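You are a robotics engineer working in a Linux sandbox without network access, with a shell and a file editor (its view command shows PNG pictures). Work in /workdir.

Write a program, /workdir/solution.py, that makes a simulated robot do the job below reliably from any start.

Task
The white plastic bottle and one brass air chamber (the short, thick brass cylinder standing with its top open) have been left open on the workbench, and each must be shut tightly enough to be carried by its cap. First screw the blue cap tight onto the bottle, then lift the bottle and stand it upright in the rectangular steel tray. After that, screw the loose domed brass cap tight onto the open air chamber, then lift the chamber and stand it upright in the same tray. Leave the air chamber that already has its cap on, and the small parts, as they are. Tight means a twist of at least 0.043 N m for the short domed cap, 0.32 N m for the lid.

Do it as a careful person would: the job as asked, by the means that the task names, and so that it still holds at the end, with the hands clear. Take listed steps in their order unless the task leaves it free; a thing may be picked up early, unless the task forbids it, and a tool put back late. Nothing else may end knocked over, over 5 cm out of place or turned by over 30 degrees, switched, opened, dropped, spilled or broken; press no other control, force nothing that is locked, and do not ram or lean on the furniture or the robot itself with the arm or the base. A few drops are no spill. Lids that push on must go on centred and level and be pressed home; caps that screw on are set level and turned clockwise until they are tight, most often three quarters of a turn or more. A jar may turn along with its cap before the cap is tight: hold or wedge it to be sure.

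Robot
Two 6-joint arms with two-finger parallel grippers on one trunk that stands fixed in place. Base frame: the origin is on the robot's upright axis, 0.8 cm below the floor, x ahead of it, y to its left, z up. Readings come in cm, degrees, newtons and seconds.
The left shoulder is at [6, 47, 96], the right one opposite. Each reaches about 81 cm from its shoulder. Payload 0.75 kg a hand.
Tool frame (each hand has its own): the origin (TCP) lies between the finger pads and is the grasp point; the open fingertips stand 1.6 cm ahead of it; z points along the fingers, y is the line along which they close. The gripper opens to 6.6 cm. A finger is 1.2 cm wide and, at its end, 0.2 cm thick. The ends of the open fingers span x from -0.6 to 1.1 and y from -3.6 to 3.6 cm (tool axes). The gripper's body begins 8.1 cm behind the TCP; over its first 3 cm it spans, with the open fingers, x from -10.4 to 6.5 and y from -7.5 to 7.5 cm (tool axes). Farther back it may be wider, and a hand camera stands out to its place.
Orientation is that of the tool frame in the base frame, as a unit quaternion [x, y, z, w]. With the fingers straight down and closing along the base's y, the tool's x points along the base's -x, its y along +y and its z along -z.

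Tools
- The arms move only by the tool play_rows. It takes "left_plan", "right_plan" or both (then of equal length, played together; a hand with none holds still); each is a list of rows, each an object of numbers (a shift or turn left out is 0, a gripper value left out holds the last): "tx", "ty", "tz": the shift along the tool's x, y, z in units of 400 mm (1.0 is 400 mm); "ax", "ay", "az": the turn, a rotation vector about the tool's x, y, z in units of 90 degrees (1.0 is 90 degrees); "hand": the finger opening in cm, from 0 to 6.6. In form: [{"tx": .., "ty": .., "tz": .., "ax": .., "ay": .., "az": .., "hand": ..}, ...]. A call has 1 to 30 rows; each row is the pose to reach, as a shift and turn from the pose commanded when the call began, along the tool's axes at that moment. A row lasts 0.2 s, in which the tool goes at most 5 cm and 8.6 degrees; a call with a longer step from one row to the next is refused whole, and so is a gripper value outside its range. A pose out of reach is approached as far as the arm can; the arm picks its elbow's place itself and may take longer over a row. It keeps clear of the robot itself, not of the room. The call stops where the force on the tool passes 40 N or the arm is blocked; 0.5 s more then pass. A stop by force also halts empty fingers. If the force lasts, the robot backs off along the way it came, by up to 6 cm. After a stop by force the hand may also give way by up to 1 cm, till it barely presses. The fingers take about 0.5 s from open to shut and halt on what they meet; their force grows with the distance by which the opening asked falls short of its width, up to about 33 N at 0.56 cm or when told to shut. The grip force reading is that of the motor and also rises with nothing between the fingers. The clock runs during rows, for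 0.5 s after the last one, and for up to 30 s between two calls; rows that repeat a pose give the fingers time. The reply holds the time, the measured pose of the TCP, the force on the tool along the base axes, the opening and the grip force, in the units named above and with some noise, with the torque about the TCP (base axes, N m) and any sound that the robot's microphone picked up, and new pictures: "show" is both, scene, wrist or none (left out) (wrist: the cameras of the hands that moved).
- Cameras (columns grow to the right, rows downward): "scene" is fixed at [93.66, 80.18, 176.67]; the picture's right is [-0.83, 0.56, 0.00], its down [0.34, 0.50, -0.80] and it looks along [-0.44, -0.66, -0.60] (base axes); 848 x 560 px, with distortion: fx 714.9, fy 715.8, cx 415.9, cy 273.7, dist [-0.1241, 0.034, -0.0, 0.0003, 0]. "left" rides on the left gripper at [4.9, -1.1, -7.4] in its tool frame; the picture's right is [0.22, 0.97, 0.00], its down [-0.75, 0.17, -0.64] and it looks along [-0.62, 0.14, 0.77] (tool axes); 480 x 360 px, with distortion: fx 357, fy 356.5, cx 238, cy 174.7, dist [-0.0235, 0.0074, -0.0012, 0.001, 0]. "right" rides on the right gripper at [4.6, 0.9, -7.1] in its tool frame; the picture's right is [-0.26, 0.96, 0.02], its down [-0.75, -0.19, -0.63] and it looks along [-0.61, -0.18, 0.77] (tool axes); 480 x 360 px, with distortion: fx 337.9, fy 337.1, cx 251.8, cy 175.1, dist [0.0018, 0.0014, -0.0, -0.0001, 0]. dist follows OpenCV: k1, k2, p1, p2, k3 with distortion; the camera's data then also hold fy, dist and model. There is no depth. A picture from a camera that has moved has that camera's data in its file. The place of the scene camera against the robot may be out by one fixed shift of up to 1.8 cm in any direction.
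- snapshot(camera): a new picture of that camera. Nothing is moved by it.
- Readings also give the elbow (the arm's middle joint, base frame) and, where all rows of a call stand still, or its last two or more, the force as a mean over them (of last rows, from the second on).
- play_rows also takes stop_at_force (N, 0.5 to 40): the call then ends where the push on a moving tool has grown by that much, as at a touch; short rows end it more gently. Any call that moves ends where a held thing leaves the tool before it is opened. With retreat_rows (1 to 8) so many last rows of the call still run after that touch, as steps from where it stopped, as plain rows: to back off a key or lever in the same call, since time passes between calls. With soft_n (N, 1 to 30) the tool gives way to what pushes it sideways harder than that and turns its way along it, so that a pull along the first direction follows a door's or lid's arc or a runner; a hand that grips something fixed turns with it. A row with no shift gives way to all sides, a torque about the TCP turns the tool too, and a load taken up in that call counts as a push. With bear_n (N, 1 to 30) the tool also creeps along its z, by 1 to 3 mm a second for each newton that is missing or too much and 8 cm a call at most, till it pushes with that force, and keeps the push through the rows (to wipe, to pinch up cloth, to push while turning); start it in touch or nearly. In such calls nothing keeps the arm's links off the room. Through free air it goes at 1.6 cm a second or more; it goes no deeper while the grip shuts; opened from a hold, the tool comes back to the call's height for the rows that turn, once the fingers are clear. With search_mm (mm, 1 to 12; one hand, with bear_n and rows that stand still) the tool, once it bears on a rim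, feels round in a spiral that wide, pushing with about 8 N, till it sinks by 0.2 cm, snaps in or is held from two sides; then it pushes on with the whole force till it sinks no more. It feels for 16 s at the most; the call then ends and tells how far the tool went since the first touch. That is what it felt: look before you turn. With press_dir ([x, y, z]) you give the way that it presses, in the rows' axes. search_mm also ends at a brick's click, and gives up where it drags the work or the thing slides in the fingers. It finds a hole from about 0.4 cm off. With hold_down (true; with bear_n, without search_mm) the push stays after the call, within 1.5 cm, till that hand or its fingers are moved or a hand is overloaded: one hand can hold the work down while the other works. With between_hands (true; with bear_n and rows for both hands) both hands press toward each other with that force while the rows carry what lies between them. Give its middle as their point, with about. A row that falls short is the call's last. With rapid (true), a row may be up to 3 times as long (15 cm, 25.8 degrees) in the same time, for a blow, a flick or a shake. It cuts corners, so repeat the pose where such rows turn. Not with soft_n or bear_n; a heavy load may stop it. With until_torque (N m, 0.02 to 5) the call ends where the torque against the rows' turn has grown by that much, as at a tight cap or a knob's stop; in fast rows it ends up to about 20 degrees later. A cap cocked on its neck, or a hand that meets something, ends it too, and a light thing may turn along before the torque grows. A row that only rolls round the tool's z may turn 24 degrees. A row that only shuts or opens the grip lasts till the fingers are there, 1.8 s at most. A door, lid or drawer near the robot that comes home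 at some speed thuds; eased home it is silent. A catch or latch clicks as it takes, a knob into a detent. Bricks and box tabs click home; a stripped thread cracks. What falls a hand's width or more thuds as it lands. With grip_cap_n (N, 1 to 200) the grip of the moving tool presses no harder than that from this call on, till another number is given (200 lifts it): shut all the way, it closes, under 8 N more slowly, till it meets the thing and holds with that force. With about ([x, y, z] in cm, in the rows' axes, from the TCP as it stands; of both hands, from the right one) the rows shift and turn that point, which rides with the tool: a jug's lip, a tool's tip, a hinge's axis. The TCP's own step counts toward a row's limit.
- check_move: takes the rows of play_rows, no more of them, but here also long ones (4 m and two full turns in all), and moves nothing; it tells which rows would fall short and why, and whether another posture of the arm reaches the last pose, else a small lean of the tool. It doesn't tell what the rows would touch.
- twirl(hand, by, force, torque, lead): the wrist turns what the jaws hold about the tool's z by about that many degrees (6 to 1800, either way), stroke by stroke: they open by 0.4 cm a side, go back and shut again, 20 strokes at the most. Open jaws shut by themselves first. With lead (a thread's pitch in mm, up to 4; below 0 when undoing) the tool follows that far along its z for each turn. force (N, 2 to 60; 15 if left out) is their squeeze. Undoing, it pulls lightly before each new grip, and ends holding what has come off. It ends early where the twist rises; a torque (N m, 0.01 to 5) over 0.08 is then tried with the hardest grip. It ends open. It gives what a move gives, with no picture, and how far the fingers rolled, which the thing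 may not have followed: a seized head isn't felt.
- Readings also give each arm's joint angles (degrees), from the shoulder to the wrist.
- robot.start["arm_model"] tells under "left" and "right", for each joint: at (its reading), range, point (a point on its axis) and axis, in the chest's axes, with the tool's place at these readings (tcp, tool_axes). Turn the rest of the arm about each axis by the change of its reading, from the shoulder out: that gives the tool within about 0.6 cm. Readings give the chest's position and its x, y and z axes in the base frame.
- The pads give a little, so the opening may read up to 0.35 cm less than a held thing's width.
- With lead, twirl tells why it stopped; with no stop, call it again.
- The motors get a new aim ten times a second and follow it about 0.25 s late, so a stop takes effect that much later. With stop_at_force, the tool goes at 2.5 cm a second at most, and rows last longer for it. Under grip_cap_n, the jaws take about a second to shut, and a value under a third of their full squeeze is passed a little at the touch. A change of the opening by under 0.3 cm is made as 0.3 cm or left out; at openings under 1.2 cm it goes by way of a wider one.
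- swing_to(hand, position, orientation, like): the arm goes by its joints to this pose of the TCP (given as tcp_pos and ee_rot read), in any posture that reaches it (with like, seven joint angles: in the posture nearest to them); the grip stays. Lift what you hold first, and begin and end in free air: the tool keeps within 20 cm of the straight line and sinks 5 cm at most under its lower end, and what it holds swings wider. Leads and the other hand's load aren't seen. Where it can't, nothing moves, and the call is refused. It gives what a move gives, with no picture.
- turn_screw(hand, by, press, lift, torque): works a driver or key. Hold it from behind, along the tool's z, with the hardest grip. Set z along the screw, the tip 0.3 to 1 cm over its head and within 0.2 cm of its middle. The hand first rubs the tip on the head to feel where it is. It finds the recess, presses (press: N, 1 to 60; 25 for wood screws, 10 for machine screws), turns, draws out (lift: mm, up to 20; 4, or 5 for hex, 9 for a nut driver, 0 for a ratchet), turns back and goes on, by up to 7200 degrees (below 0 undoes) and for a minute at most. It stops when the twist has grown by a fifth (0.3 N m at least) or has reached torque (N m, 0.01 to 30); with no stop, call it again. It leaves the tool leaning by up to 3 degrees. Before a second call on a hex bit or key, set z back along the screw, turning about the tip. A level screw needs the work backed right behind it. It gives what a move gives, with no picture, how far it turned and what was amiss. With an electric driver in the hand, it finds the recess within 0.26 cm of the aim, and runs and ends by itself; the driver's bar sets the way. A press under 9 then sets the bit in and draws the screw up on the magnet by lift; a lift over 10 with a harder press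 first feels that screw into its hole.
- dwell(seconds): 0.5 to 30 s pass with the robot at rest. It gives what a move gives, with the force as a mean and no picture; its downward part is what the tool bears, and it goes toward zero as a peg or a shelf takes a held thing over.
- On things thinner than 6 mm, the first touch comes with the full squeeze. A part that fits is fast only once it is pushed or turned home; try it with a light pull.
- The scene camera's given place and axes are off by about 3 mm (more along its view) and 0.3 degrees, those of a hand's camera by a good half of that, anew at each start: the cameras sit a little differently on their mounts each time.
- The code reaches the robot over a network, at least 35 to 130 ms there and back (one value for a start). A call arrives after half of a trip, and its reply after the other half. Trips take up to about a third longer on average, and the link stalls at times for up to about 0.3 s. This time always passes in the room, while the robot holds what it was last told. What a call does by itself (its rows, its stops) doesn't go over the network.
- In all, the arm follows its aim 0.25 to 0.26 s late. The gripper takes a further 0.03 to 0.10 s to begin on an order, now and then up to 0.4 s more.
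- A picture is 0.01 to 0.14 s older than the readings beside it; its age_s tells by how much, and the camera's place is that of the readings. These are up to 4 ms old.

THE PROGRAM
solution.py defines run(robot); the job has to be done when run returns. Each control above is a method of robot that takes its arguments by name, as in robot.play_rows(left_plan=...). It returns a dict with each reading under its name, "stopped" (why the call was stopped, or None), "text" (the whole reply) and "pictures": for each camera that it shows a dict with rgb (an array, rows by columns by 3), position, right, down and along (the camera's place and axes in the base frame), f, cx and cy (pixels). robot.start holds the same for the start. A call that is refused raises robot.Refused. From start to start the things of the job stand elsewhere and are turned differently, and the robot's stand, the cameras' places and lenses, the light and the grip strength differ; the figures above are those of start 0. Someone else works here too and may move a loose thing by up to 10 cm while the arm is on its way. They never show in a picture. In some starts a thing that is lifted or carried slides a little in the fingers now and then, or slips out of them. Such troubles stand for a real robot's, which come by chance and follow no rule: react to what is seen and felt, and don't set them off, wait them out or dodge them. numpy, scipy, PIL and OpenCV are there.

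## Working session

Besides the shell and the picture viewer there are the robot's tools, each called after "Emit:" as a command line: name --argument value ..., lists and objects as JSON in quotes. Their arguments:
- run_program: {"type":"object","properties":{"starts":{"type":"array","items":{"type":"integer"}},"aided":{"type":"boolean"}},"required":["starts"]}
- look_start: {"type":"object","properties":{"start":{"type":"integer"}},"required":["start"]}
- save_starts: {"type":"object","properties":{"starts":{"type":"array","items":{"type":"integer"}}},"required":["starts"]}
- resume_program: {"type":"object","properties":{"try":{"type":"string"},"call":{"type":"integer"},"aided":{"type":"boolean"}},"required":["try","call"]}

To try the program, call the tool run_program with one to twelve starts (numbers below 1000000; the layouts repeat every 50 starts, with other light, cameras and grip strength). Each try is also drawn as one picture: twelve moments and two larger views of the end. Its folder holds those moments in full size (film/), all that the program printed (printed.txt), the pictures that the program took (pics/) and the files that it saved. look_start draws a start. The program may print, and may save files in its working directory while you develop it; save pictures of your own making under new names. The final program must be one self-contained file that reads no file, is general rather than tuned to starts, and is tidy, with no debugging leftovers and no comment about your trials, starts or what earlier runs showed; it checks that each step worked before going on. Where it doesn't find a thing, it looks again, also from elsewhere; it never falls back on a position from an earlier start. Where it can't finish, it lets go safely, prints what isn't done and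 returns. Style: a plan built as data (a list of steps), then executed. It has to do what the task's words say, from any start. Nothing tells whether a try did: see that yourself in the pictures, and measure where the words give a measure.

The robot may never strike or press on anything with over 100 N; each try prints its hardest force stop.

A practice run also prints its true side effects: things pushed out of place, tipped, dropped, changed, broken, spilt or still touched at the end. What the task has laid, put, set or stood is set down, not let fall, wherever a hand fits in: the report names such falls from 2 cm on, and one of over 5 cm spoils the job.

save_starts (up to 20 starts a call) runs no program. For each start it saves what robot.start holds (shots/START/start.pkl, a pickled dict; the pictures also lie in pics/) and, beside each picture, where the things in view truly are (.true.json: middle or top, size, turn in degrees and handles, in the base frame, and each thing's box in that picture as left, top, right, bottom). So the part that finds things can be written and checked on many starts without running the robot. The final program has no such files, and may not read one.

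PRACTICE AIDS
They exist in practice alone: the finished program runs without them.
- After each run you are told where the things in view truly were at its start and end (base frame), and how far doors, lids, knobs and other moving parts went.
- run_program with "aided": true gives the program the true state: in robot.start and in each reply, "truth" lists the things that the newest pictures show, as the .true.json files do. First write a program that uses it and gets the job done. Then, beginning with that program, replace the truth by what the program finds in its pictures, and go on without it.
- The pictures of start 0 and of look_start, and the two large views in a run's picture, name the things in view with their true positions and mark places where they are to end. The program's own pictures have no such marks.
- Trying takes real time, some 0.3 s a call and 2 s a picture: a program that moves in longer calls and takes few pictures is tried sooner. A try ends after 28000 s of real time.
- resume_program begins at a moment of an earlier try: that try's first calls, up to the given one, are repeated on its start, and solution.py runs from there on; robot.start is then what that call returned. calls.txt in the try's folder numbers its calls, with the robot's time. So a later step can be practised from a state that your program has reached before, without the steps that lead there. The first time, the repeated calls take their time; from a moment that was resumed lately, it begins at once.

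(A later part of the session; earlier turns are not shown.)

```bash
cd /workdir && ls && wc -l src/*.py && cat src/10_head.py src/55_find.py
```

```text
dev.py
dev_old.py
e1.py
e2.py
e3.py
e4.py
e5.py
e6.py
e7.py
e8.py
e9.py
ed.py
explib.py
inj.py
inj_all.py
o1
offl.py
pics
runs
shots
solution.py
src
src_v1
src_v2
start0
t_a.py
t_bench.py
t_cal.py
t_cal2.py
t_calls.py
t_chk.py
t_cov.py
t_det.py
t_eng.py
t_ev.py
t_finger.py
t_fit.py
t_force.py
t_held.py
t_held2.py
t_held3.py
t_hits.py
t_prof.py
t_rel.py
t_servo.py
t_show.py
t_sift.py
t_sl.py
t_sv.py
t_tw.py
tool_kin.py
tool_mont.py
tool_pnp.py
tool_truth.py
tr.sh
v
   20 src/10_head.py
  149 src/20_geometry.py
   94 src/30_camera.py
  110 src/40_calib.py
  151 src/50_shapes.py
  143 src/55_find.py
  177 src/60_arm.py
  251 src/70_cell.py
  426 src/80_job.py
   96 src/90_plan.py
 1617 total
"""Cap the bottle and the air chamber, and stand both in the steel tray.

Lengths are in cm, angles in degrees, forces in N; poses are 4 x 4 matrices in the base frame.
"""
import copy
import functools
import itertools
from typing import NamedTuple

import cv2
import numpy as np
from scipy import ndimage
from scipy.spatial.distance import cdist
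from scipy.spatial.transform import Rotation


class Failed(Exception):
    """A step did not work; the text says what was seen or felt."""


# ---------------------------------------------------------------- finding things on the bench

WORK_AREA = np.array([(14.0, -54.0), (74.0, 54.0)])  # corners of what the hands can reach
SLANTS = 12


def grid(low, high, step, height):
    x, y = np.meshgrid(np.arange(low[0], high[0], step), np.arange(low[1], high[1], step), indexing="ij")
    return np.dstack([x, y, np.full(x.shape, height)])


@functools.lru_cache(maxsize=28)
def edge_maps(view):
    """For each slant, a picture of how much an edge of that slant stands out from its surroundings."""
    gx, gy = (slope / FINE for slope in view.slopes)
    xx, xy, yy = (gx * gx).mean(2), (gx * gy).mean(2), (gy * gy).mean(2)
    maps = []
    for angle in np.arange(SLANTS) * np.pi / SLANTS:
        across = np.clip(xx * np.cos(angle) ** 2 + xy * np.sin(2 * angle) + yy * np.sin(angle) ** 2, 0, xx + yy)
        edges = np.clip((np.sqrt(across) - 1.5 * np.sqrt(xx + yy - across) - 0.7) / 2.5, 0, 1).astype(np.float32)
        edges = cv2.dilate(edges * view.clear, np.ones((5, 5)))
        maps.append((cv2.blur(edges, (3, 3)) - cv2.blur(edges, (41, 41))) * view.clear)
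    return np.rint(FINE * np.array(maps)).astype(np.int8)


def likely_places(shape, stances, cells, views, count, tile=22):
    """Slide the shape over a grid in each stance; returns the poses where its outline meets the most edges."""
    votes, weights = np.zeros((2, len(stances)) + cells.shape[:2])
    for view in views:
        middles = view.project(cells + shape.middle(stances[0]))
        limit = np.array(view.clear.shape[::-1]) - 1
        seen = np.all((middles > -0.1 * limit) & (middles < 1.1 * limit), axis=-1)
        for i, j in itertools.product(*(range(0, size, tile) for size in seen.shape)):
            patch = np.s_[i:i + tile, j:j + tile]
            for k, stance in enumerate(stances if seen[patch].any() else []):
                points, normals, _ = outline(shape, shift(*cells[patch][seen[patch]].mean(0)) @ stance, view, None)
                chosen = np.linspace(0, len(points), 48, endpoint=False).astype(int)
                slants = np.round(bearing(normals[chosen].T) * SLANTS / 180).astype(int) % SLANTS
                pixels = view.project(cells[patch][:, :, None] + carry(stance, points[chosen]))
                x, y = np.moveaxis(np.clip(pixels + 0.5, 0, limit).astype(int), -1, 0)
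                votes[k][patch] += edge_maps(view)[slants, y, x].mean(2) * seen[patch]
                weights[k][patch] += view.clear[y, x].mean(2) * seen[patch]
    score = votes / (weights + 0.3 + 0.1 * len(views))
    best = score.max(0)
    peaks = np.argsort(-best * (best == ndimage.maximum_filter(best, 5)), axis=None)[:count]
    return [shift(*cells[i, j]) @ stances[score[:, i, j].argmax()]
            for i, j in zip(*np.unravel_index(peaks, best.shape))]


def find_nearby(shape, guess, views, others, loose=False):
    """Fit a shape close to where it should be; a `loose` one may have slid or tilted, a lying one may have turned."""
    middle, tilt = shape.middle(guess), 4.0 if loose else 0.3
    cells, places = grid(middle[:2] - 1.5, middle[:2] + 1.6, 0.15, middle[2]), [guess]
    for yaw in range(-48, 49, 12) if is_lying(guess) else [0]:
        stances = [shift(z=rise) @ turn(z=yaw) @ shift(*-middle) @ guess
                   for rise in (np.arange(-2.1, 1, 0.3) if loose else (-0.2, 0.0, 0.2))]
        places += likely_places(shape, stances, cells, views, 1 if is_lying(guess) else 3)
    spread = [0.3, 0.3, 0.3 if loose else 0.1, tilt, tilt, 4.0]
    fits = [fit_shape(shape, pose, views, spread, (0.2, 0.1, 0.0), others) for pose in places]
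    return max(fits, key=lambda fit: fit.support - 0.05 * np.linalg.norm((shape.middle(fit.pose) - middle) * [1, 1, 2]))


def find_in_hand(shape, guess, view, depth):
    """Fit a shape that is held `depth` ahead of the TCP: it may have slid down, or even swung between the pads."""
    def merit(fit):
        moved = shape.middle(fit.pose) - shape.middle(guess)
        return fit.support - min(0.3 * np.linalg.norm(moved * [1, 1, 0.2]), 0.12)

    pads, spread = view.tool @ shift(z=depth), [0.12, 0.12, 0.12, 0.6, 0.6, 0.6]
    best = fit_shape(shape, guess, [view], spread, (0.2, 0.1, 0.0), [])
    for swings, aside, step in (([0], 0.5, 0.1), (range(-48, 49, 4), 1.2, 0.25)):
        stances = [shift(*-pads[:3, 3]) @ pads @ turn(y=swing) @ inverse(pads) @ shift(z=-slide) @ guess
                   for slide in np.arange(-0.5, 0.5 + 0.4 * shape.height, step) for swing in swings]
        cells = carry(pads, [[(x, 0, 0) for x in np.arange(-aside, aside, 0.05)]])
        best = max([best] + [fit_shape(shape, pose, [view], spread, (0.15, 0.07, 0.0), [])
                             for pose in likely_places(shape, stances, cells, [view], 4, tile=99)], key=merit)
        if best.support > shape.sure + 0.1:
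            break
    return best


def find_anywhere(shape, tip, floor, views, others):
    """The likeliest fits of a shape that is tipped by this angle and rests at the height that `floor` gives."""
    oblong = shape.half.any() or tip == 90
    stances = [shape.stance(heading, tip) for heading in (range(0, 180, 12) if oblong else [0])]
    cells = grid(*WORK_AREA, 1.0 if shape.half.any() else 0.6 if oblong else 0.4, 0.0)
    cells[..., 2] = floor(cells)
    places = likely_places(shape, stances, cells, views, 5)
    places += [shape.reversed(pose) for pose in places if tip == 90]
    return [fit_shape(shape, pose, views, [0.7, 0.7, 0.15, 0, 0, 7 * oblong], doubts, others)
            for pose in places for doubts in ((0.5, 0.2, 0.0), (0.0, 0.0))]


class Bench:
    """The bench top as it was first seen: its front edge, and the clutter on it apart from the given things."""

    def __init__(self, level, views, things):
        self.views, self.things = views, things
        cells = grid(*WORK_AREA, 0.25, level)
        texture = self.texture(cells, views)
        self.inward, self.edge = self.front_edge(cells, texture, np.array([pose[:3, 3] for _, pose in things]))
        rough = cells[::4, ::4][ndimage.median_filter(texture, 7)[::4, ::4] > 0.055]
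        for shape, pose in things:
            rough = rough[shape.gap(pose, rough) > 2.0 + 0.25 * shape.height]
        self.clutter = rough[self.depth(rough) > 2.0]

    @staticmethod
    def texture(cells, views):
        """How sharply the shade changes at each cell in most of the views."""
        layers = []
        for view in views:
            pixels = view.project(cells)
            smooth = cv2.GaussianBlur(view.rgb.astype(np.float32), (0, 0), 0.8)
            shade = cv2.GaussianBlur(np.log(sample(smooth, pixels) + 15), (0, 0), 0.8)
            slope = np.sqrt(np.square(np.gradient(shade, axis=(0, 1))).sum(0).mean(2))
            layers.append(np.where(cv2.erode(sample(view.clear, pixels), np.ones((5, 5))), slope, np.nan))
        rank = (0.4 * np.isfinite(layers).sum(0, keepdims=True)).astype(int)
        return np.nan_to_num(np.take_along_axis(np.sort(layers, 0), rank, 0)[0])

    @staticmethod
    def front_edge(cells, texture, feet):
        """The innermost long straight line between the robot and the things: its normal and its offset."""
        lines = []
        for yaw in np.arange(-20, 20.1, 0.5):
            inward = turn(z=yaw)[:3, 0]
            bins = np.maximum(cells @ inward * 2, 0).astype(int).ravel()
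            strength = np.bincount(bins, np.minimum(texture, 0.1).ravel())[:int(2 * (feet @ inward).min()) + 2]
            lines.append((strength.max(), inward, np.flatnonzero(strength > 0.6 * strength.max())[-1] / 2))
        return max(lines, key=lambda line: line[0])[1:]

    def depth(self, points):
        """How far points lie behind the front edge."""
        return points @ self.inward - self.edge

    def explains(self, shape, fit):
        """Whether a fit is about as good in the first pictures, where none of the things stood there."""
        if any(other.gap(place, shape.middle(fit.pose)) < 1.0 for other, place in self.things
               if other is shape or other is not TRAY):
            return False
        before = fit_shape(shape, fit.pose, self.views, [0.1, 0.1, 0.1, 0, 0, 0], [0.0], self.things)
        return before.support > 0.7 * fit.support
```

```bash
cd /workdir && cat src/50_shapes.py && diff -r src src_v2
```

```text
# ---------------------------------------------------------------- the things' shapes, and fitting them to pictures

ROUND = np.linspace(0, 2 * np.pi, 48, endpoint=False) + 0.01


def ring(radius, height, half=(0.0, 0.0)):
    """A level circle; with `half`, a rectangle of these half sides with round corners."""
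    out = np.c_[np.cos(ROUND), np.sin(ROUND)]
    return np.c_[radius * out + np.sign(out) * half, np.full(len(out), height)]


class Shape:
    """A thing standing on its foot: convex parts as (radius, height) profiles, and rims with their polarity."""

    def __init__(self, name, profiles, rims=(), half=(0.0, 0.0), sure=0.5):
        self.name, self.profiles, self.half = name, profiles, np.array(half)
        self.sure = sure  # the share of its outline that must be seen for it to count as found
        self.parts = [np.concatenate([ring(r, h, half) for r, h in profile]) for profile in profiles]
        self.rims = [(ring(r, h, half), polarity) for r, h, polarity in rims]
        self.radius, self.height = np.concatenate(profiles).max(0)
        rings = np.concatenate(self.parts).reshape(-1, len(ROUND), 3)
        surface = np.linspace(rings, np.roll(rings, 1, axis=1), 16).reshape(-1, 3)
        self.cloud = surface[np.unique(np.round(surface / 1.2), axis=0, return_index=True)[1]]

    def gap(self, pose, points):
        """How far points lie outside the shape's bounding prism."""
        local = np.abs(carry(inverse(pose), points) - self.height / 2 * UP)
        return np.maximum(np.linalg.norm(np.maximum(local[..., :2] - self.half, 0), axis=-1) - self.radius,
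                          local[..., 2] - self.height / 2)

    def middle(self, pose):
        return carry(pose, self.height / 2 * UP)

    def underside(self, pose):
        """The point under the middle that is as low as the shape's lowest."""
        return np.r_[self.middle(pose)[:2], carry(pose, np.concatenate(self.parts))[:, 2].min()]

    def reversed(self, pose):
        return pose @ shift(z=self.height) @ turn(x=180)

    def stance(self, heading, tip):
        """The pose in which it rests on the origin, tipped toward a heading by 0, 90 or 180 degrees."""
        rise = self.radius if tip == 90 else self.height / 2
        return shift(z=rise) @ turn(z=heading) @ turn(y=tip) @ shift(z=-self.height / 2)


BOTTLE = Shape("bottle", [[(2.8, 0), (3.1, 0.25), (3.2, 0.7), (3.2, 11.0), (3.0, 12.1), (1.4, 14.6)],
                          [(1.6, 14.9), (1.6, 15.15)], [(1.35, 15.15), (1.35, 16.8)]], [(1.2, 16.8, 1)], sure=0.55)
LID = Shape("blue cap", [[(1.6, 0), (1.6, 1.5), (1.52, 1.6)]], [(1.52, 1.6, -1), (1.42, 0, 1)])
CHAMBER = Shape("air chamber", [[(1.58, 0), (1.58, 0.3)], [(1.5, 0.4), (1.5, 4.2)]],
                [(1.5, 4.2, -1), (1.25, 4.2, 1), (1.52, 0, 0)])
DOME = Shape("domed cap", [[(1.26, 0), (1.26, 0.65)],
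                           [(1.35, 0.65), (1.35, 3.1), (1.26, 3.5), (1.0, 3.77), (0.45, 3.96)]],
             [(1.11, 0, 1)], sure=0.45)
TRAY = Shape("tray", [[(0.7, 0), (1.4, 2.2)]], [(1.35, 2.2, 0)], half=(7.1, 4.35))
SHUT_BOTTLE = Shape("capped bottle", BOTTLE.profiles[:2] + [np.add(LID.profiles[0], (0, 15.6))], [(1.52, 17.2, -1)])
SHUT_CHAMBER = Shape("capped air chamber", CHAMBER.profiles + [np.add(DOME.profiles[1], (0, 3.6))], sure=0.45)


class Fit(NamedTuple):
    pose: np.ndarray
    support: float   # the share of the visible outline that lies on an edge
    evidence: float  # how many more points of it do than chance would give


def trace(view, pose, points, spacing=3.0):
    """Points spaced along the outline of a convex part, with its outward normals in the picture."""
    pixels = view.project(carry(pose, points))
    loop = cv2.convexHull(pixels.astype(np.float32), returnPoints=False)[:, 0]
    loop = np.r_[loop, loop[0]]
    sides = np.diff(pixels[loop], axis=0)
    along = np.r_[0, np.cumsum(np.linalg.norm(sides, axis=1))]
    stations = np.linspace(0, along[-1], int(np.clip(along[-1] / spacing, 16, 150)), endpoint=False)
    outline = np.stack([np.interp(stations, along, column) for column in points[loop].T], 1)
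    return outline, unit(sides[np.searchsorted(along[1:-1], stations)])[:, ::-1] * [1, -1]


def hidden_by(view, solid, pixels, border):
    """Which of these pixels lie within the picture of a convex solid."""
    corners = cv2.convexHull(view.project(solid).astype(np.float32))[:, 0]
    outward = unit(np.roll(corners, -1, axis=0) - corners)[:, ::-1] * [1, -1]
    return (pixels @ outward.T - (corners * outward).sum(1)).max(1) < border


def outline(shape, pose, view, mask):
    """The shape's edges that face the camera and lie in the mask: points, normals in the picture, polarities."""
    eye, pieces, nearer = carry(inverse(pose), view.pose[:3, 3]), [], []
    rims = [(rim, 0 if is_lying(pose) else polarity, False) for rim, polarity in shape.rims
            if (eye[2] > rim[0, 2] + 1 if rim[0, 2] else eye[2] < -1)]
    parts = [(part, 0, True) for part in sorted(shape.parts, key=lambda part: abs(part[:, 2].mean() - eye[2]))]
    for points, polarity, solid in rims + parts:
        edge, normals = trace(view, pose, points)
        pixels = view.project(carry(pose, edge))
        seen = np.ones(len(edge), bool) if mask is None else sample(mask, pixels[None], cv2.INTER_NEAREST)[0] > 0
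        for part in nearer:
            seen &= ~hidden_by(view, part, pixels, 1.5)
        pieces.append((edge[seen], normals[seen], np.full(seen.sum(), polarity)))
        if solid:
            nearer.append(carry(pose, points))
    return [np.concatenate(column) for column in zip(*pieces)]


def unobstructed(view, point, others):
    """The view's mask without the other things that are nearer than this point."""
    mask, eye = view.clear.copy(), view.pose[:3, 3]
    for shape, pose in others:
        if np.linalg.norm(shape.middle(pose) - eye) < np.linalg.norm(point - eye):
            for part in shape.parts:
                view.cover(mask, carry(pose, part), 3)
    return mask


def find_edges(shape, pose, view, mask, doubt):
    """Seek the shape's edges within `doubt` cm of where they should be: points, normals, edges, strengths."""
    points, normals, polarity = outline(shape, pose, view, mask)
    if len(points) < 8:
        return None
    distance = np.linalg.norm(carry(pose, points.mean(0)) - view.pose[:3, 3])
    reach = np.clip(max(doubt, 0.075) * view.lens[0, 0] / distance, 2.5, 25)
    return view, points, normals, *view.seek_edges(view.project(carry(pose, points)), normals, polarity, reach), reach


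def edge_misses(pose, view, points, normals, edges):
    return ((view.project(carry(pose, points)) - edges) * normals).sum(1)


def fit_shape(shape, guess, views, spread, doubts, others):
    """Fit a shape to the pictures' edges, which are sought within each of the `doubts` in turn."""
    middle = shape.middle(guess)

    def posed(x):
        return shift(*middle) @ screw(x) @ shift(*-middle) @ guess

    def misses(x):
        pose = posed(x)
        return np.concatenate([edge_misses(pose, *seen) * np.minimum(strength / 2.5, 1) / reach
                               for *seen, strength, reach in found])

    x, masks = np.zeros(6), [unobstructed(view, middle, others) for view in views]
    for doubt in doubts:
        found = [each for seen in zip(views, masks) if (each := find_edges(shape, posed(x), *seen, doubt))]
        if not found:
            return Fit(guess, 0.0, -np.inf)
        x = robust_fit(misses, x, np.maximum(spread, 1e-4), 0.3, rounds=4)
    hits = np.concatenate([(np.abs(edge_misses(posed(x), *seen)) < 0.48 * reach) & (strength > 1.5)
                           for *seen, strength, reach in found])
    busy = np.concatenate([view.seek_edges(edges + 3 * reach * normals, normals, 0, reach)[1] > 2.0
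                           for view, _, normals, edges, _, reach in found])
    return Fit(posed(x), hits.sum() / (len(hits) + 10), hits.sum() - 0.3 * (len(hits) + busy.sum()))


diff -r src/50_shapes.py src_v2/50_shapes.py
147,149c147
<     busy = np.concatenate([view.seek_edges(edges + 3 * reach * normals, normals, 0, reach)[1] > 2.0
<                            for view, _, normals, edges, _, reach in found])
<     return Fit(posed(x), hits.sum() / (len(hits) + 10), hits.sum() - 0.3 * (len(hits) + busy.sum()))
---
>     return Fit(posed(x), hits.sum() / (len(hits) + 10), hits.sum() - 0.42 * len(hits))
```

```bash
cd /workdir && cat src/70_cell.py src/60_arm.py
```

```text
# ---------------------------------------------------------------- both arms at the bench: looking and moving

# Poses of the left hand (x, y, height over the bench, heading, lean); the right hand's are their mirror images.
PARK = (22, 42, 28, 0, 0)
SURVEYS = [[(16, 32, 28, -5, 0), (15, 13, 28, -15, 0), (26, 36, 28, -70, 0), (28, 12, 26, 55, 0),
            (44, 33, 25, -115, 0), (28, 22, 32, -45, 20), (26, 8, 26, 5, 15), (42, 22, 25, -25, 10)],
           [(36, 44, 26, -20, 0), (44, 42, 26, -150, 0), (36, 26, 26, 40, 0), (36, 22, 26, -140, 0),
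            (34, 16, 26, -50, 5), (22, 20, 27, 20, 0)]]
THINGS = {"bottle": BOTTLE, "tray": TRAY, "chamber": CHAMBER, "lid": LID, "dome": DOME}
VESSEL_OF = {"lid": "bottle", "dome": "chamber"}
START_HEIGHT = 27.4  # about how high over the bench the hands begin
CLUTTER_HEIGHT = 2.0
TRAY_FLOOR = 0.4
TRUNK = (0.0, 0.0, 0.0, 200.0, 4.0)


class Cell:
    """The two arms, the bench, and what is known of each thing of the job."""

    def __init__(self, robot):
        self.link = Link(robot)
        self.left, self.right = Arm(self.link, "left"), Arm(self.link, "right")
        self.arms = {"left": self.left, "right": self.right}
        self.level = min(arm.tool()[2, 3] for arm in self.arms.values()) - START_HEIGHT
        self.bench = None
        self.shapes = dict(THINGS)
        self.poses = {}  # a cap has none of its own while it is on its vessel
        self.tight = set()

    def other(self, arm):
        return self.left if arm is self.right else self.right

    def pose(self, thing):
        for arm in (self.right, self.left):
            if arm.holds(thing):
                return arm.tool() @ arm.held
        return self.poses[thing]

    def foot(self, thing):
        return self.shapes[thing].underside(self.pose(thing))

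    def note(self, thing, pose):
        self.poses[thing] = pose
        for arm in self.arms.values():
            if arm.holds(thing):
                arm.held = inverse(arm.tool()) @ pose

    def floor(self, points):
        """The height of what things rest on at these points: the bench, or the tray's floor."""
        if "tray" not in self.poses:
            return self.level
        inside = np.abs(carry(inverse(self.poses["tray"]), points * [1, 1, 0] + self.level * UP)[..., :2]) < TRAY.half
        return self.level + TRAY_FLOOR * inside.all(-1)

    def is_capped(self, vessel):
        return self.shapes[vessel] is not THINGS[vessel]

    def is_tight(self, vessel):
        return vessel in self.tight

    def is_upright(self, thing):
        return thing in self.poses and angle_between(self.pose(thing)[:3, 2], UP) < 10

    def is_in_tray(self, vessel):
        return self.is_tight(vessel) and self.is_upright(vessel) and self.floor(self.foot(vessel)) > self.level

    def things_but(self, *left_out):
        return [(self.shapes[thing], self.pose(thing)) for thing in self.poses if thing not in left_out]

    def obstacles(self, arm, *left_out):
        """Upright rods (x, y, bottom, top, radius) for all that an arm must keep clear of."""
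        points = [carry(pose, shape.cloud) for shape, pose in self.things_but(*left_out)]
        points += [self.bench.clutter + CLUTTER_HEIGHT * UP] if self.bench else []
        rods = [np.c_[each[:, :2], 0 * each[:, 2], each[:, 2], np.full(len(each), 0.2)] for each in points]
        if arm:
            other = self.other(arm)
            rods.append(other.balls(other.posture(), other.opening())[:, [0, 1, 2, 2, 3]])
        return np.concatenate(rods + [[TRUNK]])

    def clearance(self, balls, rods):
        heights = balls[:, 2:3]
        above = np.maximum(np.maximum(heights - rods[:, 3], rods[:, 2] - heights), 0)
        gaps = np.hypot(cdist(balls[:, :2], rods[:, :2]), above) - rods[:, 4]
        return min((gaps.min(1) - balls[:, 3]).min(), (balls[:, 2] - 2 * balls[:, 3]).min() - self.level + 2.5)

    def routes(self, arm, start, end):
        """Ways from one posture to another, with their costs: direct, over the top and round the side."""
        first, last = (arm.chain.forward(q)[:3, 3] for q in (start, end))
        sideways, step = unit(np.cross(last - first, UP)), abs(last[2] - first[2])
        for rise, aside in itertools.product((-step, -step / 2, 0, 2, 4.5, 8, 13, 20), (0, 6, -6, 13, -13)):
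            height = max(first[2], last[2]) + rise
            a, b = (np.r_[point[:2], max(point[2], height)] for point in (first, last))
            vias = [(start, a, height > first[2] + 0.5), ((start + end) / 2, (a + b) / 2 + aside * sideways, aside),
                    (end, b, height > last[2] + 0.5)]
            route = [start] + [arm.chain.carried(q, point) for q, point, needed in vias if needed] + [end]
            yield max(rise, 0) * (6 if arm.grip else 2) + abs(aside) + 2 * len(route), route

    def travel(self, arm, pose):
        """Take the hand, with what it holds, to a pose by the shortest and lowest way that is clear."""
        rods = self.obstacles(arm, arm.grip and arm.grip.thing)

        def room(q):
            balls = arm.balls(q, arm.opening())
            if arm.grip:
                load = carry(arm.chain.forward(q) @ arm.held, self.shapes[arm.grip.thing].cloud)
                balls = np.r_[balls, np.c_[load, np.zeros(len(load))]]
            return self.clearance(balls, rods)

        def risk(a, b):
            gaps = [room(q) for q in arm.chain.line(a, b, np.linspace(0, 1, int(np.abs(b - a)[:5].max() / 2.5) + 8))]
            wanted = min([5.0 if arm.chain.is_swing(a, b) else 3.0] + gaps[:1] * (a is start) + gaps[-1:] * (b is end))
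            return np.inf if min(gaps) < least else 12 * max(wanted - min(gaps), 0) ** 2

        start, end = arm.posture(), arm.solve(pose)
        least, best, lowest_cost = min(room(start), room(end), 1.2) - 0.5, None, np.inf
        for cost, route in sorted(self.routes(arm, start, end), key=lambda each: each[0]):
            for a, b in zip(route, route[1:]):
                cost += risk(a, b) if cost < lowest_cost else 0
            if cost < lowest_cost:
                best, lowest_cost = route, cost
        if best is None:
            raise Failed(f"the {arm.side} hand has no clear way to {pose[:3, 3].round(1)}")
        for a, b in zip(best, best[1:]):
            aloft = not arm.grip and min(arm.chain.forward(q)[2, 3] for q in (a, b)) > self.level + 24
            if aloft or arm.chain.is_swing(a, b):
                arm.swing(b)
            else:
                arm.glide(arm.chain.forward(b), 1.5 if arm.grip else 3.0)

    def station(self, arm, x, y, height, heading, lean):
        mirror = np.sign(arm.chain.shoulder[1])
        return hand_pose((x, y * mirror, self.level + height), heading * mirror, lean)

    def park(self, side):
        arm = self.arms[side]
        pose = self.station(arm, *PARK)
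        if np.linalg.norm((arm.tool() - pose)[:3, 3]) > 3:
            self.travel(arm, pose)

    def look(self, arm):
        """A picture from a hand's camera, with the other arm masked out."""
        view, other = View(arm, self.link("snapshot", camera=arm.side)["pictures"][arm.side]), self.other(arm)
        for *centre, radius in other.balls(other.posture(), other.opening()):
            if (centre - view.pose[:3, 3]) @ view.pose[:3, 2] > radius:
                view.cover(view.clear, centre + 0.9 * ring(radius, 0) @ view.pose[:3, :3].T, 1)
        return view

    def look_from(self, arm, pose):
        self.travel(arm, pose)
        self.link("dwell", seconds=0.5)
        return self.look(arm)

    def viewpoints(self, arm, thing):
        """Poses for looking at a thing from well above, the one from which most of it shows first."""
        other, rods, found = self.other(arm), self.obstacles(arm), []
        targets = carry(self.pose(thing), self.shapes[thing].cloud)
        screens = np.concatenate([other.balls(other.posture(), other.opening())]
                                 + [np.insert(carry(pose, shape.cloud), 3, 0, 1)
                                    for shape, pose in self.things_but(thing)])
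        for yaw, lean in itertools.product(range(-80, 81, 20), range(0, 40, 5)):
            above = arm.toward(np.r_[self.foot(thing)[:2], self.level + 25], lean, yaw)
            heading = unit(np.cross(above[:3, 1], UP))
            pose = shift(*heading * (5 + lean / 8 - 30 * np.tan(np.radians(27 + lean)))) @ above
            q = arm.chain.solve(pose, REACH + 1)
            if q is not None and self.clearance(arm.balls(q, FULL_OPEN), rods) > 3:
                eye = (pose @ arm.mount)[:3, 3]
                lines = np.linspace(eye, targets, 40)[:-2]
                blocked = (cdist(lines.reshape(-1, 3), screens[:, :3]) < screens[:, 3] + 1).any(1)
                found.append((blocked.reshape(lines.shape[:2]).any(0).mean() + lean / 120 + abs(yaw) / 1000, pose))
        return [pose for _, pose in sorted(found, key=lambda each: each[0])]

    def sees(self, thing, view, loose=False):
        """Whether a picture shows a thing about where it should be; if so, its pose is refined."""
        shape = self.shapes[thing]
        fit = find_nearby(shape, self.pose(thing), [view], self.things_but(thing), loose)
        if fit.support > shape.sure:
            self.note(thing, fit.pose)
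        return fit.support > shape.sure

    def sees_in_hand(self, arm):
        """Whether a hand's camera shows what that hand holds; if so, its pose is refined."""
        thing, shape = arm.grip.thing, self.shapes[arm.grip.thing]
        fit = find_in_hand(shape, arm.tool() @ arm.held, self.look(arm), arm.grip.depth)
        if fit.support > shape.sure:
            self.note(thing, fit.pose)
        return fit.support > shape.sure

    def sight(self, arm, thing, loose=False):
        """Refine a thing's pose from where the hand is."""
        if not self.sees(thing, self.look(arm), loose):
            raise Failed(f"the {self.shapes[thing].name} is not seen where it should be")

    def inspect(self, arm, thing, loose=False):
        """Refine a thing's pose from above, trying further viewpoints where one does not show it."""
        arm.set_opening(FULL_OPEN)
        if not any(self.sees(thing, self.look_from(arm, pose), loose) for pose in self.viewpoints(arm, thing)[:5:2]):
            raise Failed(f"the {self.shapes[thing].name} is not seen from above where it should be")

    def confirm(self, arm, thing):
        """Check that a thing still stands where it was measured."""
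        shape, spread = self.shapes[thing], [0.15, 0.15, 0.1, 0.5, 0.5, 0.5]
        fit = fit_shape(shape, self.pose(thing), [self.look(arm)], spread, (0.3, 0.1, 0.0), self.things_but(thing))
        if fit.support < 0.45:
            raise Failed(f"the {shape.name} is no longer where it was")

    def find(self, thing, views):
        """Find a thing anywhere in these pictures; once the work has begun it may also have fallen over."""
        self.poses.pop(thing, None)
        shape, others = self.shapes[thing], self.things_but()
        tips = (0, 90, 180) if self.bench and shape is not TRAY else (0,)
        fits = [fit for tip in tips for fit in find_anywhere(shape, tip, self.floor, views, others)]
        for fit in sorted(fits, key=lambda fit: -fit.evidence):
            taken = any(other.gap(place, shape.middle(fit.pose)) < 0.5 for other, place in others
                        if TRAY not in (shape, other))
            if fit.support > shape.sure and not taken and not (self.bench and self.bench.explains(shape, fit)):
                ways = [fit.pose, shape.reversed(fit.pose)] if is_lying(fit.pose) else []
                fits = [fit] + [find_nearby(shape, pose, views, others) for pose in ways]
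                self.poses[thing] = max(fits, key=lambda each: each.evidence).pose
                return

    def find_all(self, views):
        """Find all things anew, with any cap that has come off again; returns the names of the missing."""
        self.poses = {}
        for thing in THINGS:
            if not self.is_tight(VESSEL_OF.get(thing)):
                self.find(thing, views)
        for cap, vessel in VESSEL_OF.items():
            if cap in self.poses and self.is_capped(vessel):
                self.shapes[vessel] = THINGS[vessel]
                self.find(vessel, views)
        return [shape.name for thing, shape in self.shapes.items()
                if thing not in self.poses and not (thing in VESSEL_OF and self.is_capped(VESSEL_OF[thing]))]

    def survey(self):
        """Picture the bench from many sides and find the things; the first pictures also calibrate the arms."""
        views = []
        for side, arm in self.arms.items():
            self.park(side)
            arm.set_opening(FULL_OPEN)
        for stations in SURVEYS:
            for side, arm in self.arms.items():
                views += [self.look_from(arm, self.station(arm, *station)) for station in stations]
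                self.park(side)
            if not self.bench:
                self.level = calibrate([self.left, self.right], views)
            if not (missing := self.find_all(views)):
                self.bench = self.bench or Bench(self.level, views, self.things_but())
                return
        raise Failed("not found: " + ", ".join(missing))


# ---------------------------------------------------------------- the arms

STICTION = np.array([0.12, 1.0, 0.4, 0.12, 0.15, 0.15])  # how far each joint's aim must lead it to move it
DROOP = np.array([0.0, 0.9, 0.45, 0.0, 0.0, 0.0])        # how far each joint hangs below its aim
ROW_UNITS = {"tx": 40.0, "ty": 40.0, "tz": 40.0, "ax": 90.0, "ay": 90.0, "az": 90.0}

# Balls (x, y, z, radius) round the hand in the tool frame; a finger's y is counted from its pad.
HAND_BALLS = np.array([(0, -5.2, -10, 2.6), (0, 0, -10.5, 3.2), (0, 5.2, -10, 2.6), (4.7, 0, -7.8, 2.0),
                       (3.5, 0, -10.5, 2.8), (-4, 0, -11.5, 2.8), (-7.7, 0, -11.5, 3.2), (0, 0, -15, 3.5)])
FINGER_BALLS = np.array([(0.4, 0.2, 1.1, 0.5), (0.3, 0.5, -0.1, 0.8), (0.1, 0.9, -1.7, 1.2), (0, 1.4, -3.7, 1.8),
                         (-0.8, 1.8, -6.3, 2.1)])


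def fingertip_height(tool):
    return carry(tool, [(-0.6, 0, 1.6), (1.1, 0, 1.6)])[:, 2].min()


def row(move=np.zeros(6), **more):
    return {key: float(value / size) for (key, size), value in zip(ROW_UNITS.items(), move)} | more


class Link:
    """Passes calls to the robot and keeps its newest readings."""

    def __init__(self, robot):
        self.robot, self.readings = robot, dict(robot.start)

    def __call__(self, control, **arguments):
        try:
            reply = getattr(self.robot, control)(**arguments)
        except self.robot.Refused as refusal:
            raise Failed(f"{control} was refused: {refusal}") from None
        self.readings.update(reply)
        return reply


class Arm:
    """An arm that is told true poses: it allows for its joints' offsets and stiction."""

    def __init__(self, link, side):
        self.link, self.side = link, side
        self.chain = Chain(link.readings["arm_model"][side], np.array(link.readings["chest position"]))
        self.mount = inverse(self.read()) @ camera_pose(link.readings["pictures"][side])
        self.offsets, self.sag, self.mount_error = np.zeros(6), np.zeros(4), np.zeros(6)
        self.slack = np.zeros(6)
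        self.grip = self.held = None  # how it holds a thing, and that thing's pose in the tool frame

    def reading(self, name):
        return np.array(self.link.readings[f"{self.side}_{name}"], float)

    def joints(self):
        return self.chain.from_reading(self.reading("joint angles"))

    def opening(self):
        return float(self.reading("opening"))

    def read(self):
        pose = shift(*self.reading("tcp_pos"))
        pose[:3, :3] = Rotation.from_quat(self.reading("ee_rot")).as_matrix()
        return pose

    def joint_errors(self, q):
        """True minus read joint angles: a fixed offset, and a sag that goes with the hand's leverage."""
        axes, points = self.chain.axes(q)
        lever = points[5] + 0.5 * self.chain.hand * axes[5] - points
        leverage = lever[:, 0] * axes[:, 1] - lever[:, 1] * axes[:, 0]
        return self.offsets + np.r_[0, self.sag / [40, 30, 10, 10], 0] * leverage

    def correction(self, q):
        return self.chain.forward(q + self.joint_errors(q)) @ inverse(self.chain.forward(q))

    def tool(self):
        return self.correction(self.joints()) @ self.read()

    def posture(self):
        """The true joint angles."""
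        return self.joints() + self.joint_errors(self.joints())

    def solve(self, pose, twist=0.0):
        q = self.chain.solve(pose, twist=twist)
        if q is None:
            raise Failed(f"the {self.side} hand cannot reach {pose[:3, 3].round(1)}")
        return q

    def toward(self, point, lean=0.0, yaw=0.0):
        """The tool at a point, leaning away from the shoulder and turned by `yaw` from there."""
        return hand_pose(point, bearing(point - self.chain.shoulder) + yaw, lean)

    def balls(self, q, opening):
        """Balls round the hand and the forearm at these true joint angles."""
        _, elbow, wrist, tool = self.chain.links(q)
        finger = FINGER_BALLS + [0, opening / 2, 0, 0]
        hand = np.r_[HAND_BALLS, finger, finger * [1, -1, 1, 1]]
        forearm = np.linspace(np.r_[wrist[:3, 3], 3.5], np.r_[elbow[:3, 3], 4.0], 8)
        return np.r_[np.c_[carry(tool, hand[:, :3]), hand[:, 3]], forearm]

    def lead(self, step):
        """The extra aim that carries joints across their stiction when they are to make this step."""
        before, self.slack = self.slack, np.where(np.abs(step) > 0.03, np.sign(step) * STICTION, self.slack)
        return self.slack - before

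    def play(self, rows, **options):
        """Play rows; a stop or a push leaves the joints' aim where they stand."""
        reply = self.link("play_rows", **{f"{self.side}_plan": rows}, **options)
        if reply["stopped"] or "bear_n" in options:
            self.slack = DROOP
        return reply

    def swing(self, posture):
        """Go by the joints, in free air."""
        q = posture - self.joint_errors(posture)
        self.lead(q - self.joints())
        goal = self.chain.forward(q + self.slack - DROOP)
        self.check(self.link("swing_to", hand=self.side, position=goal[:3, 3].tolist(), like=self.chain.to_reading(q),
                             orientation=Rotation.from_matrix(goal[:3, :3]).as_quat().tolist()))

    def check(self, reply):
        if reply["stopped"]:
            raise Failed(f"the {self.side} arm was stopped: {reply['stopped']}")

    def follow(self, steps):
        """Play one row for each step of the joints."""
        for first in range(0, len(steps), 30):
            q = self.joints() + self.slack - DROOP
            origin, rows = inverse(self.chain.forward(q)), []
            for step in steps[first:first + 30]:
                q = q + step + self.lead(step)
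                rows.append(row(unscrew(origin @ self.chain.forward(q))))
            self.check(self.play(rows))

    def glide(self, pose, stride=1.0):
        """Go straight to a pose, `stride` cm a row at most, with a soft start and end."""
        start, end = self.posture(), self.solve(pose, self.posture()[3])
        move = unscrew(inverse(self.tool()) @ pose)
        count = int(1.35 * max(np.linalg.norm(move[:3]) / stride, np.linalg.norm(move[3:]) / 5,
                               np.abs(end - start)[[0, 3, 5]].sum() / 7)) + 1
        times = np.arange(1, count + 1) / count
        self.follow(np.diff([start, *self.chain.line(start, end, times - 0.05 * np.sin(2 * np.pi * times))], axis=0))

    def settle(self, pose, near=(0.1, 0.1, 0.1), level=1.0, tries=10):
        """Nudge the tool until it is within `near` (tool axes) and `level` of a pose, sparing the sticky shoulder."""
        weights = 1 / np.r_[near, level, level, 3 * level]
        for _ in range(tries):
            tool = self.tool()
            miss = unscrew(inverse(tool) @ pose) * weights
            if np.abs(miss).max() < 1:
                return
            axes, points = self.chain.axes(self.posture())
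            slopes = (np.c_[np.radians(np.cross(axes, tool[:3, 3] - points)) @ tool[:3, :3], axes @ tool[:3, :3]]
                      * weights).T
            for stiffness in (1e3, 0.5):
                step = np.linalg.solve(slopes.T @ slopes + np.diag([0.2, stiffness, 0.2, 0.2, 0.2, 0.1]) ** 2,
                                       slopes.T @ miss)
                if np.abs(slopes @ step - miss).max() < 0.7:
                    break
            self.follow([0.8 * step])

    def set_opening(self, width):
        if abs(self.opening() - width) > 0.3:
            self.play([row(hand=width)] * 2)

    def roll(self, degrees, pace, sink=0.0, **options):
        """Roll about the fingers, `pace` degrees a row, going `sink` cm along them; tells why it was stopped."""
        moves = np.linspace(0, [0, 0, sink, 0, 0, degrees], int(np.clip(np.ceil(abs(degrees) / pace), 1, 30)) + 1)
        return self.play([row(move) for move in moves[1:]], **options)["stopped"]

    def bear(self, force, **options):
        """Sink straight down until what is held presses with this force."""
        self.play([row()] * 5, bear_n=force, press_dir=(-self.tool()[2, :3]).tolist(), **options)

    def holds(self, thing):
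        return bool(self.grip) and self.grip.thing == thing

    def has_lost_hold(self):
        return self.opening() < self.grip.width - 0.8
```

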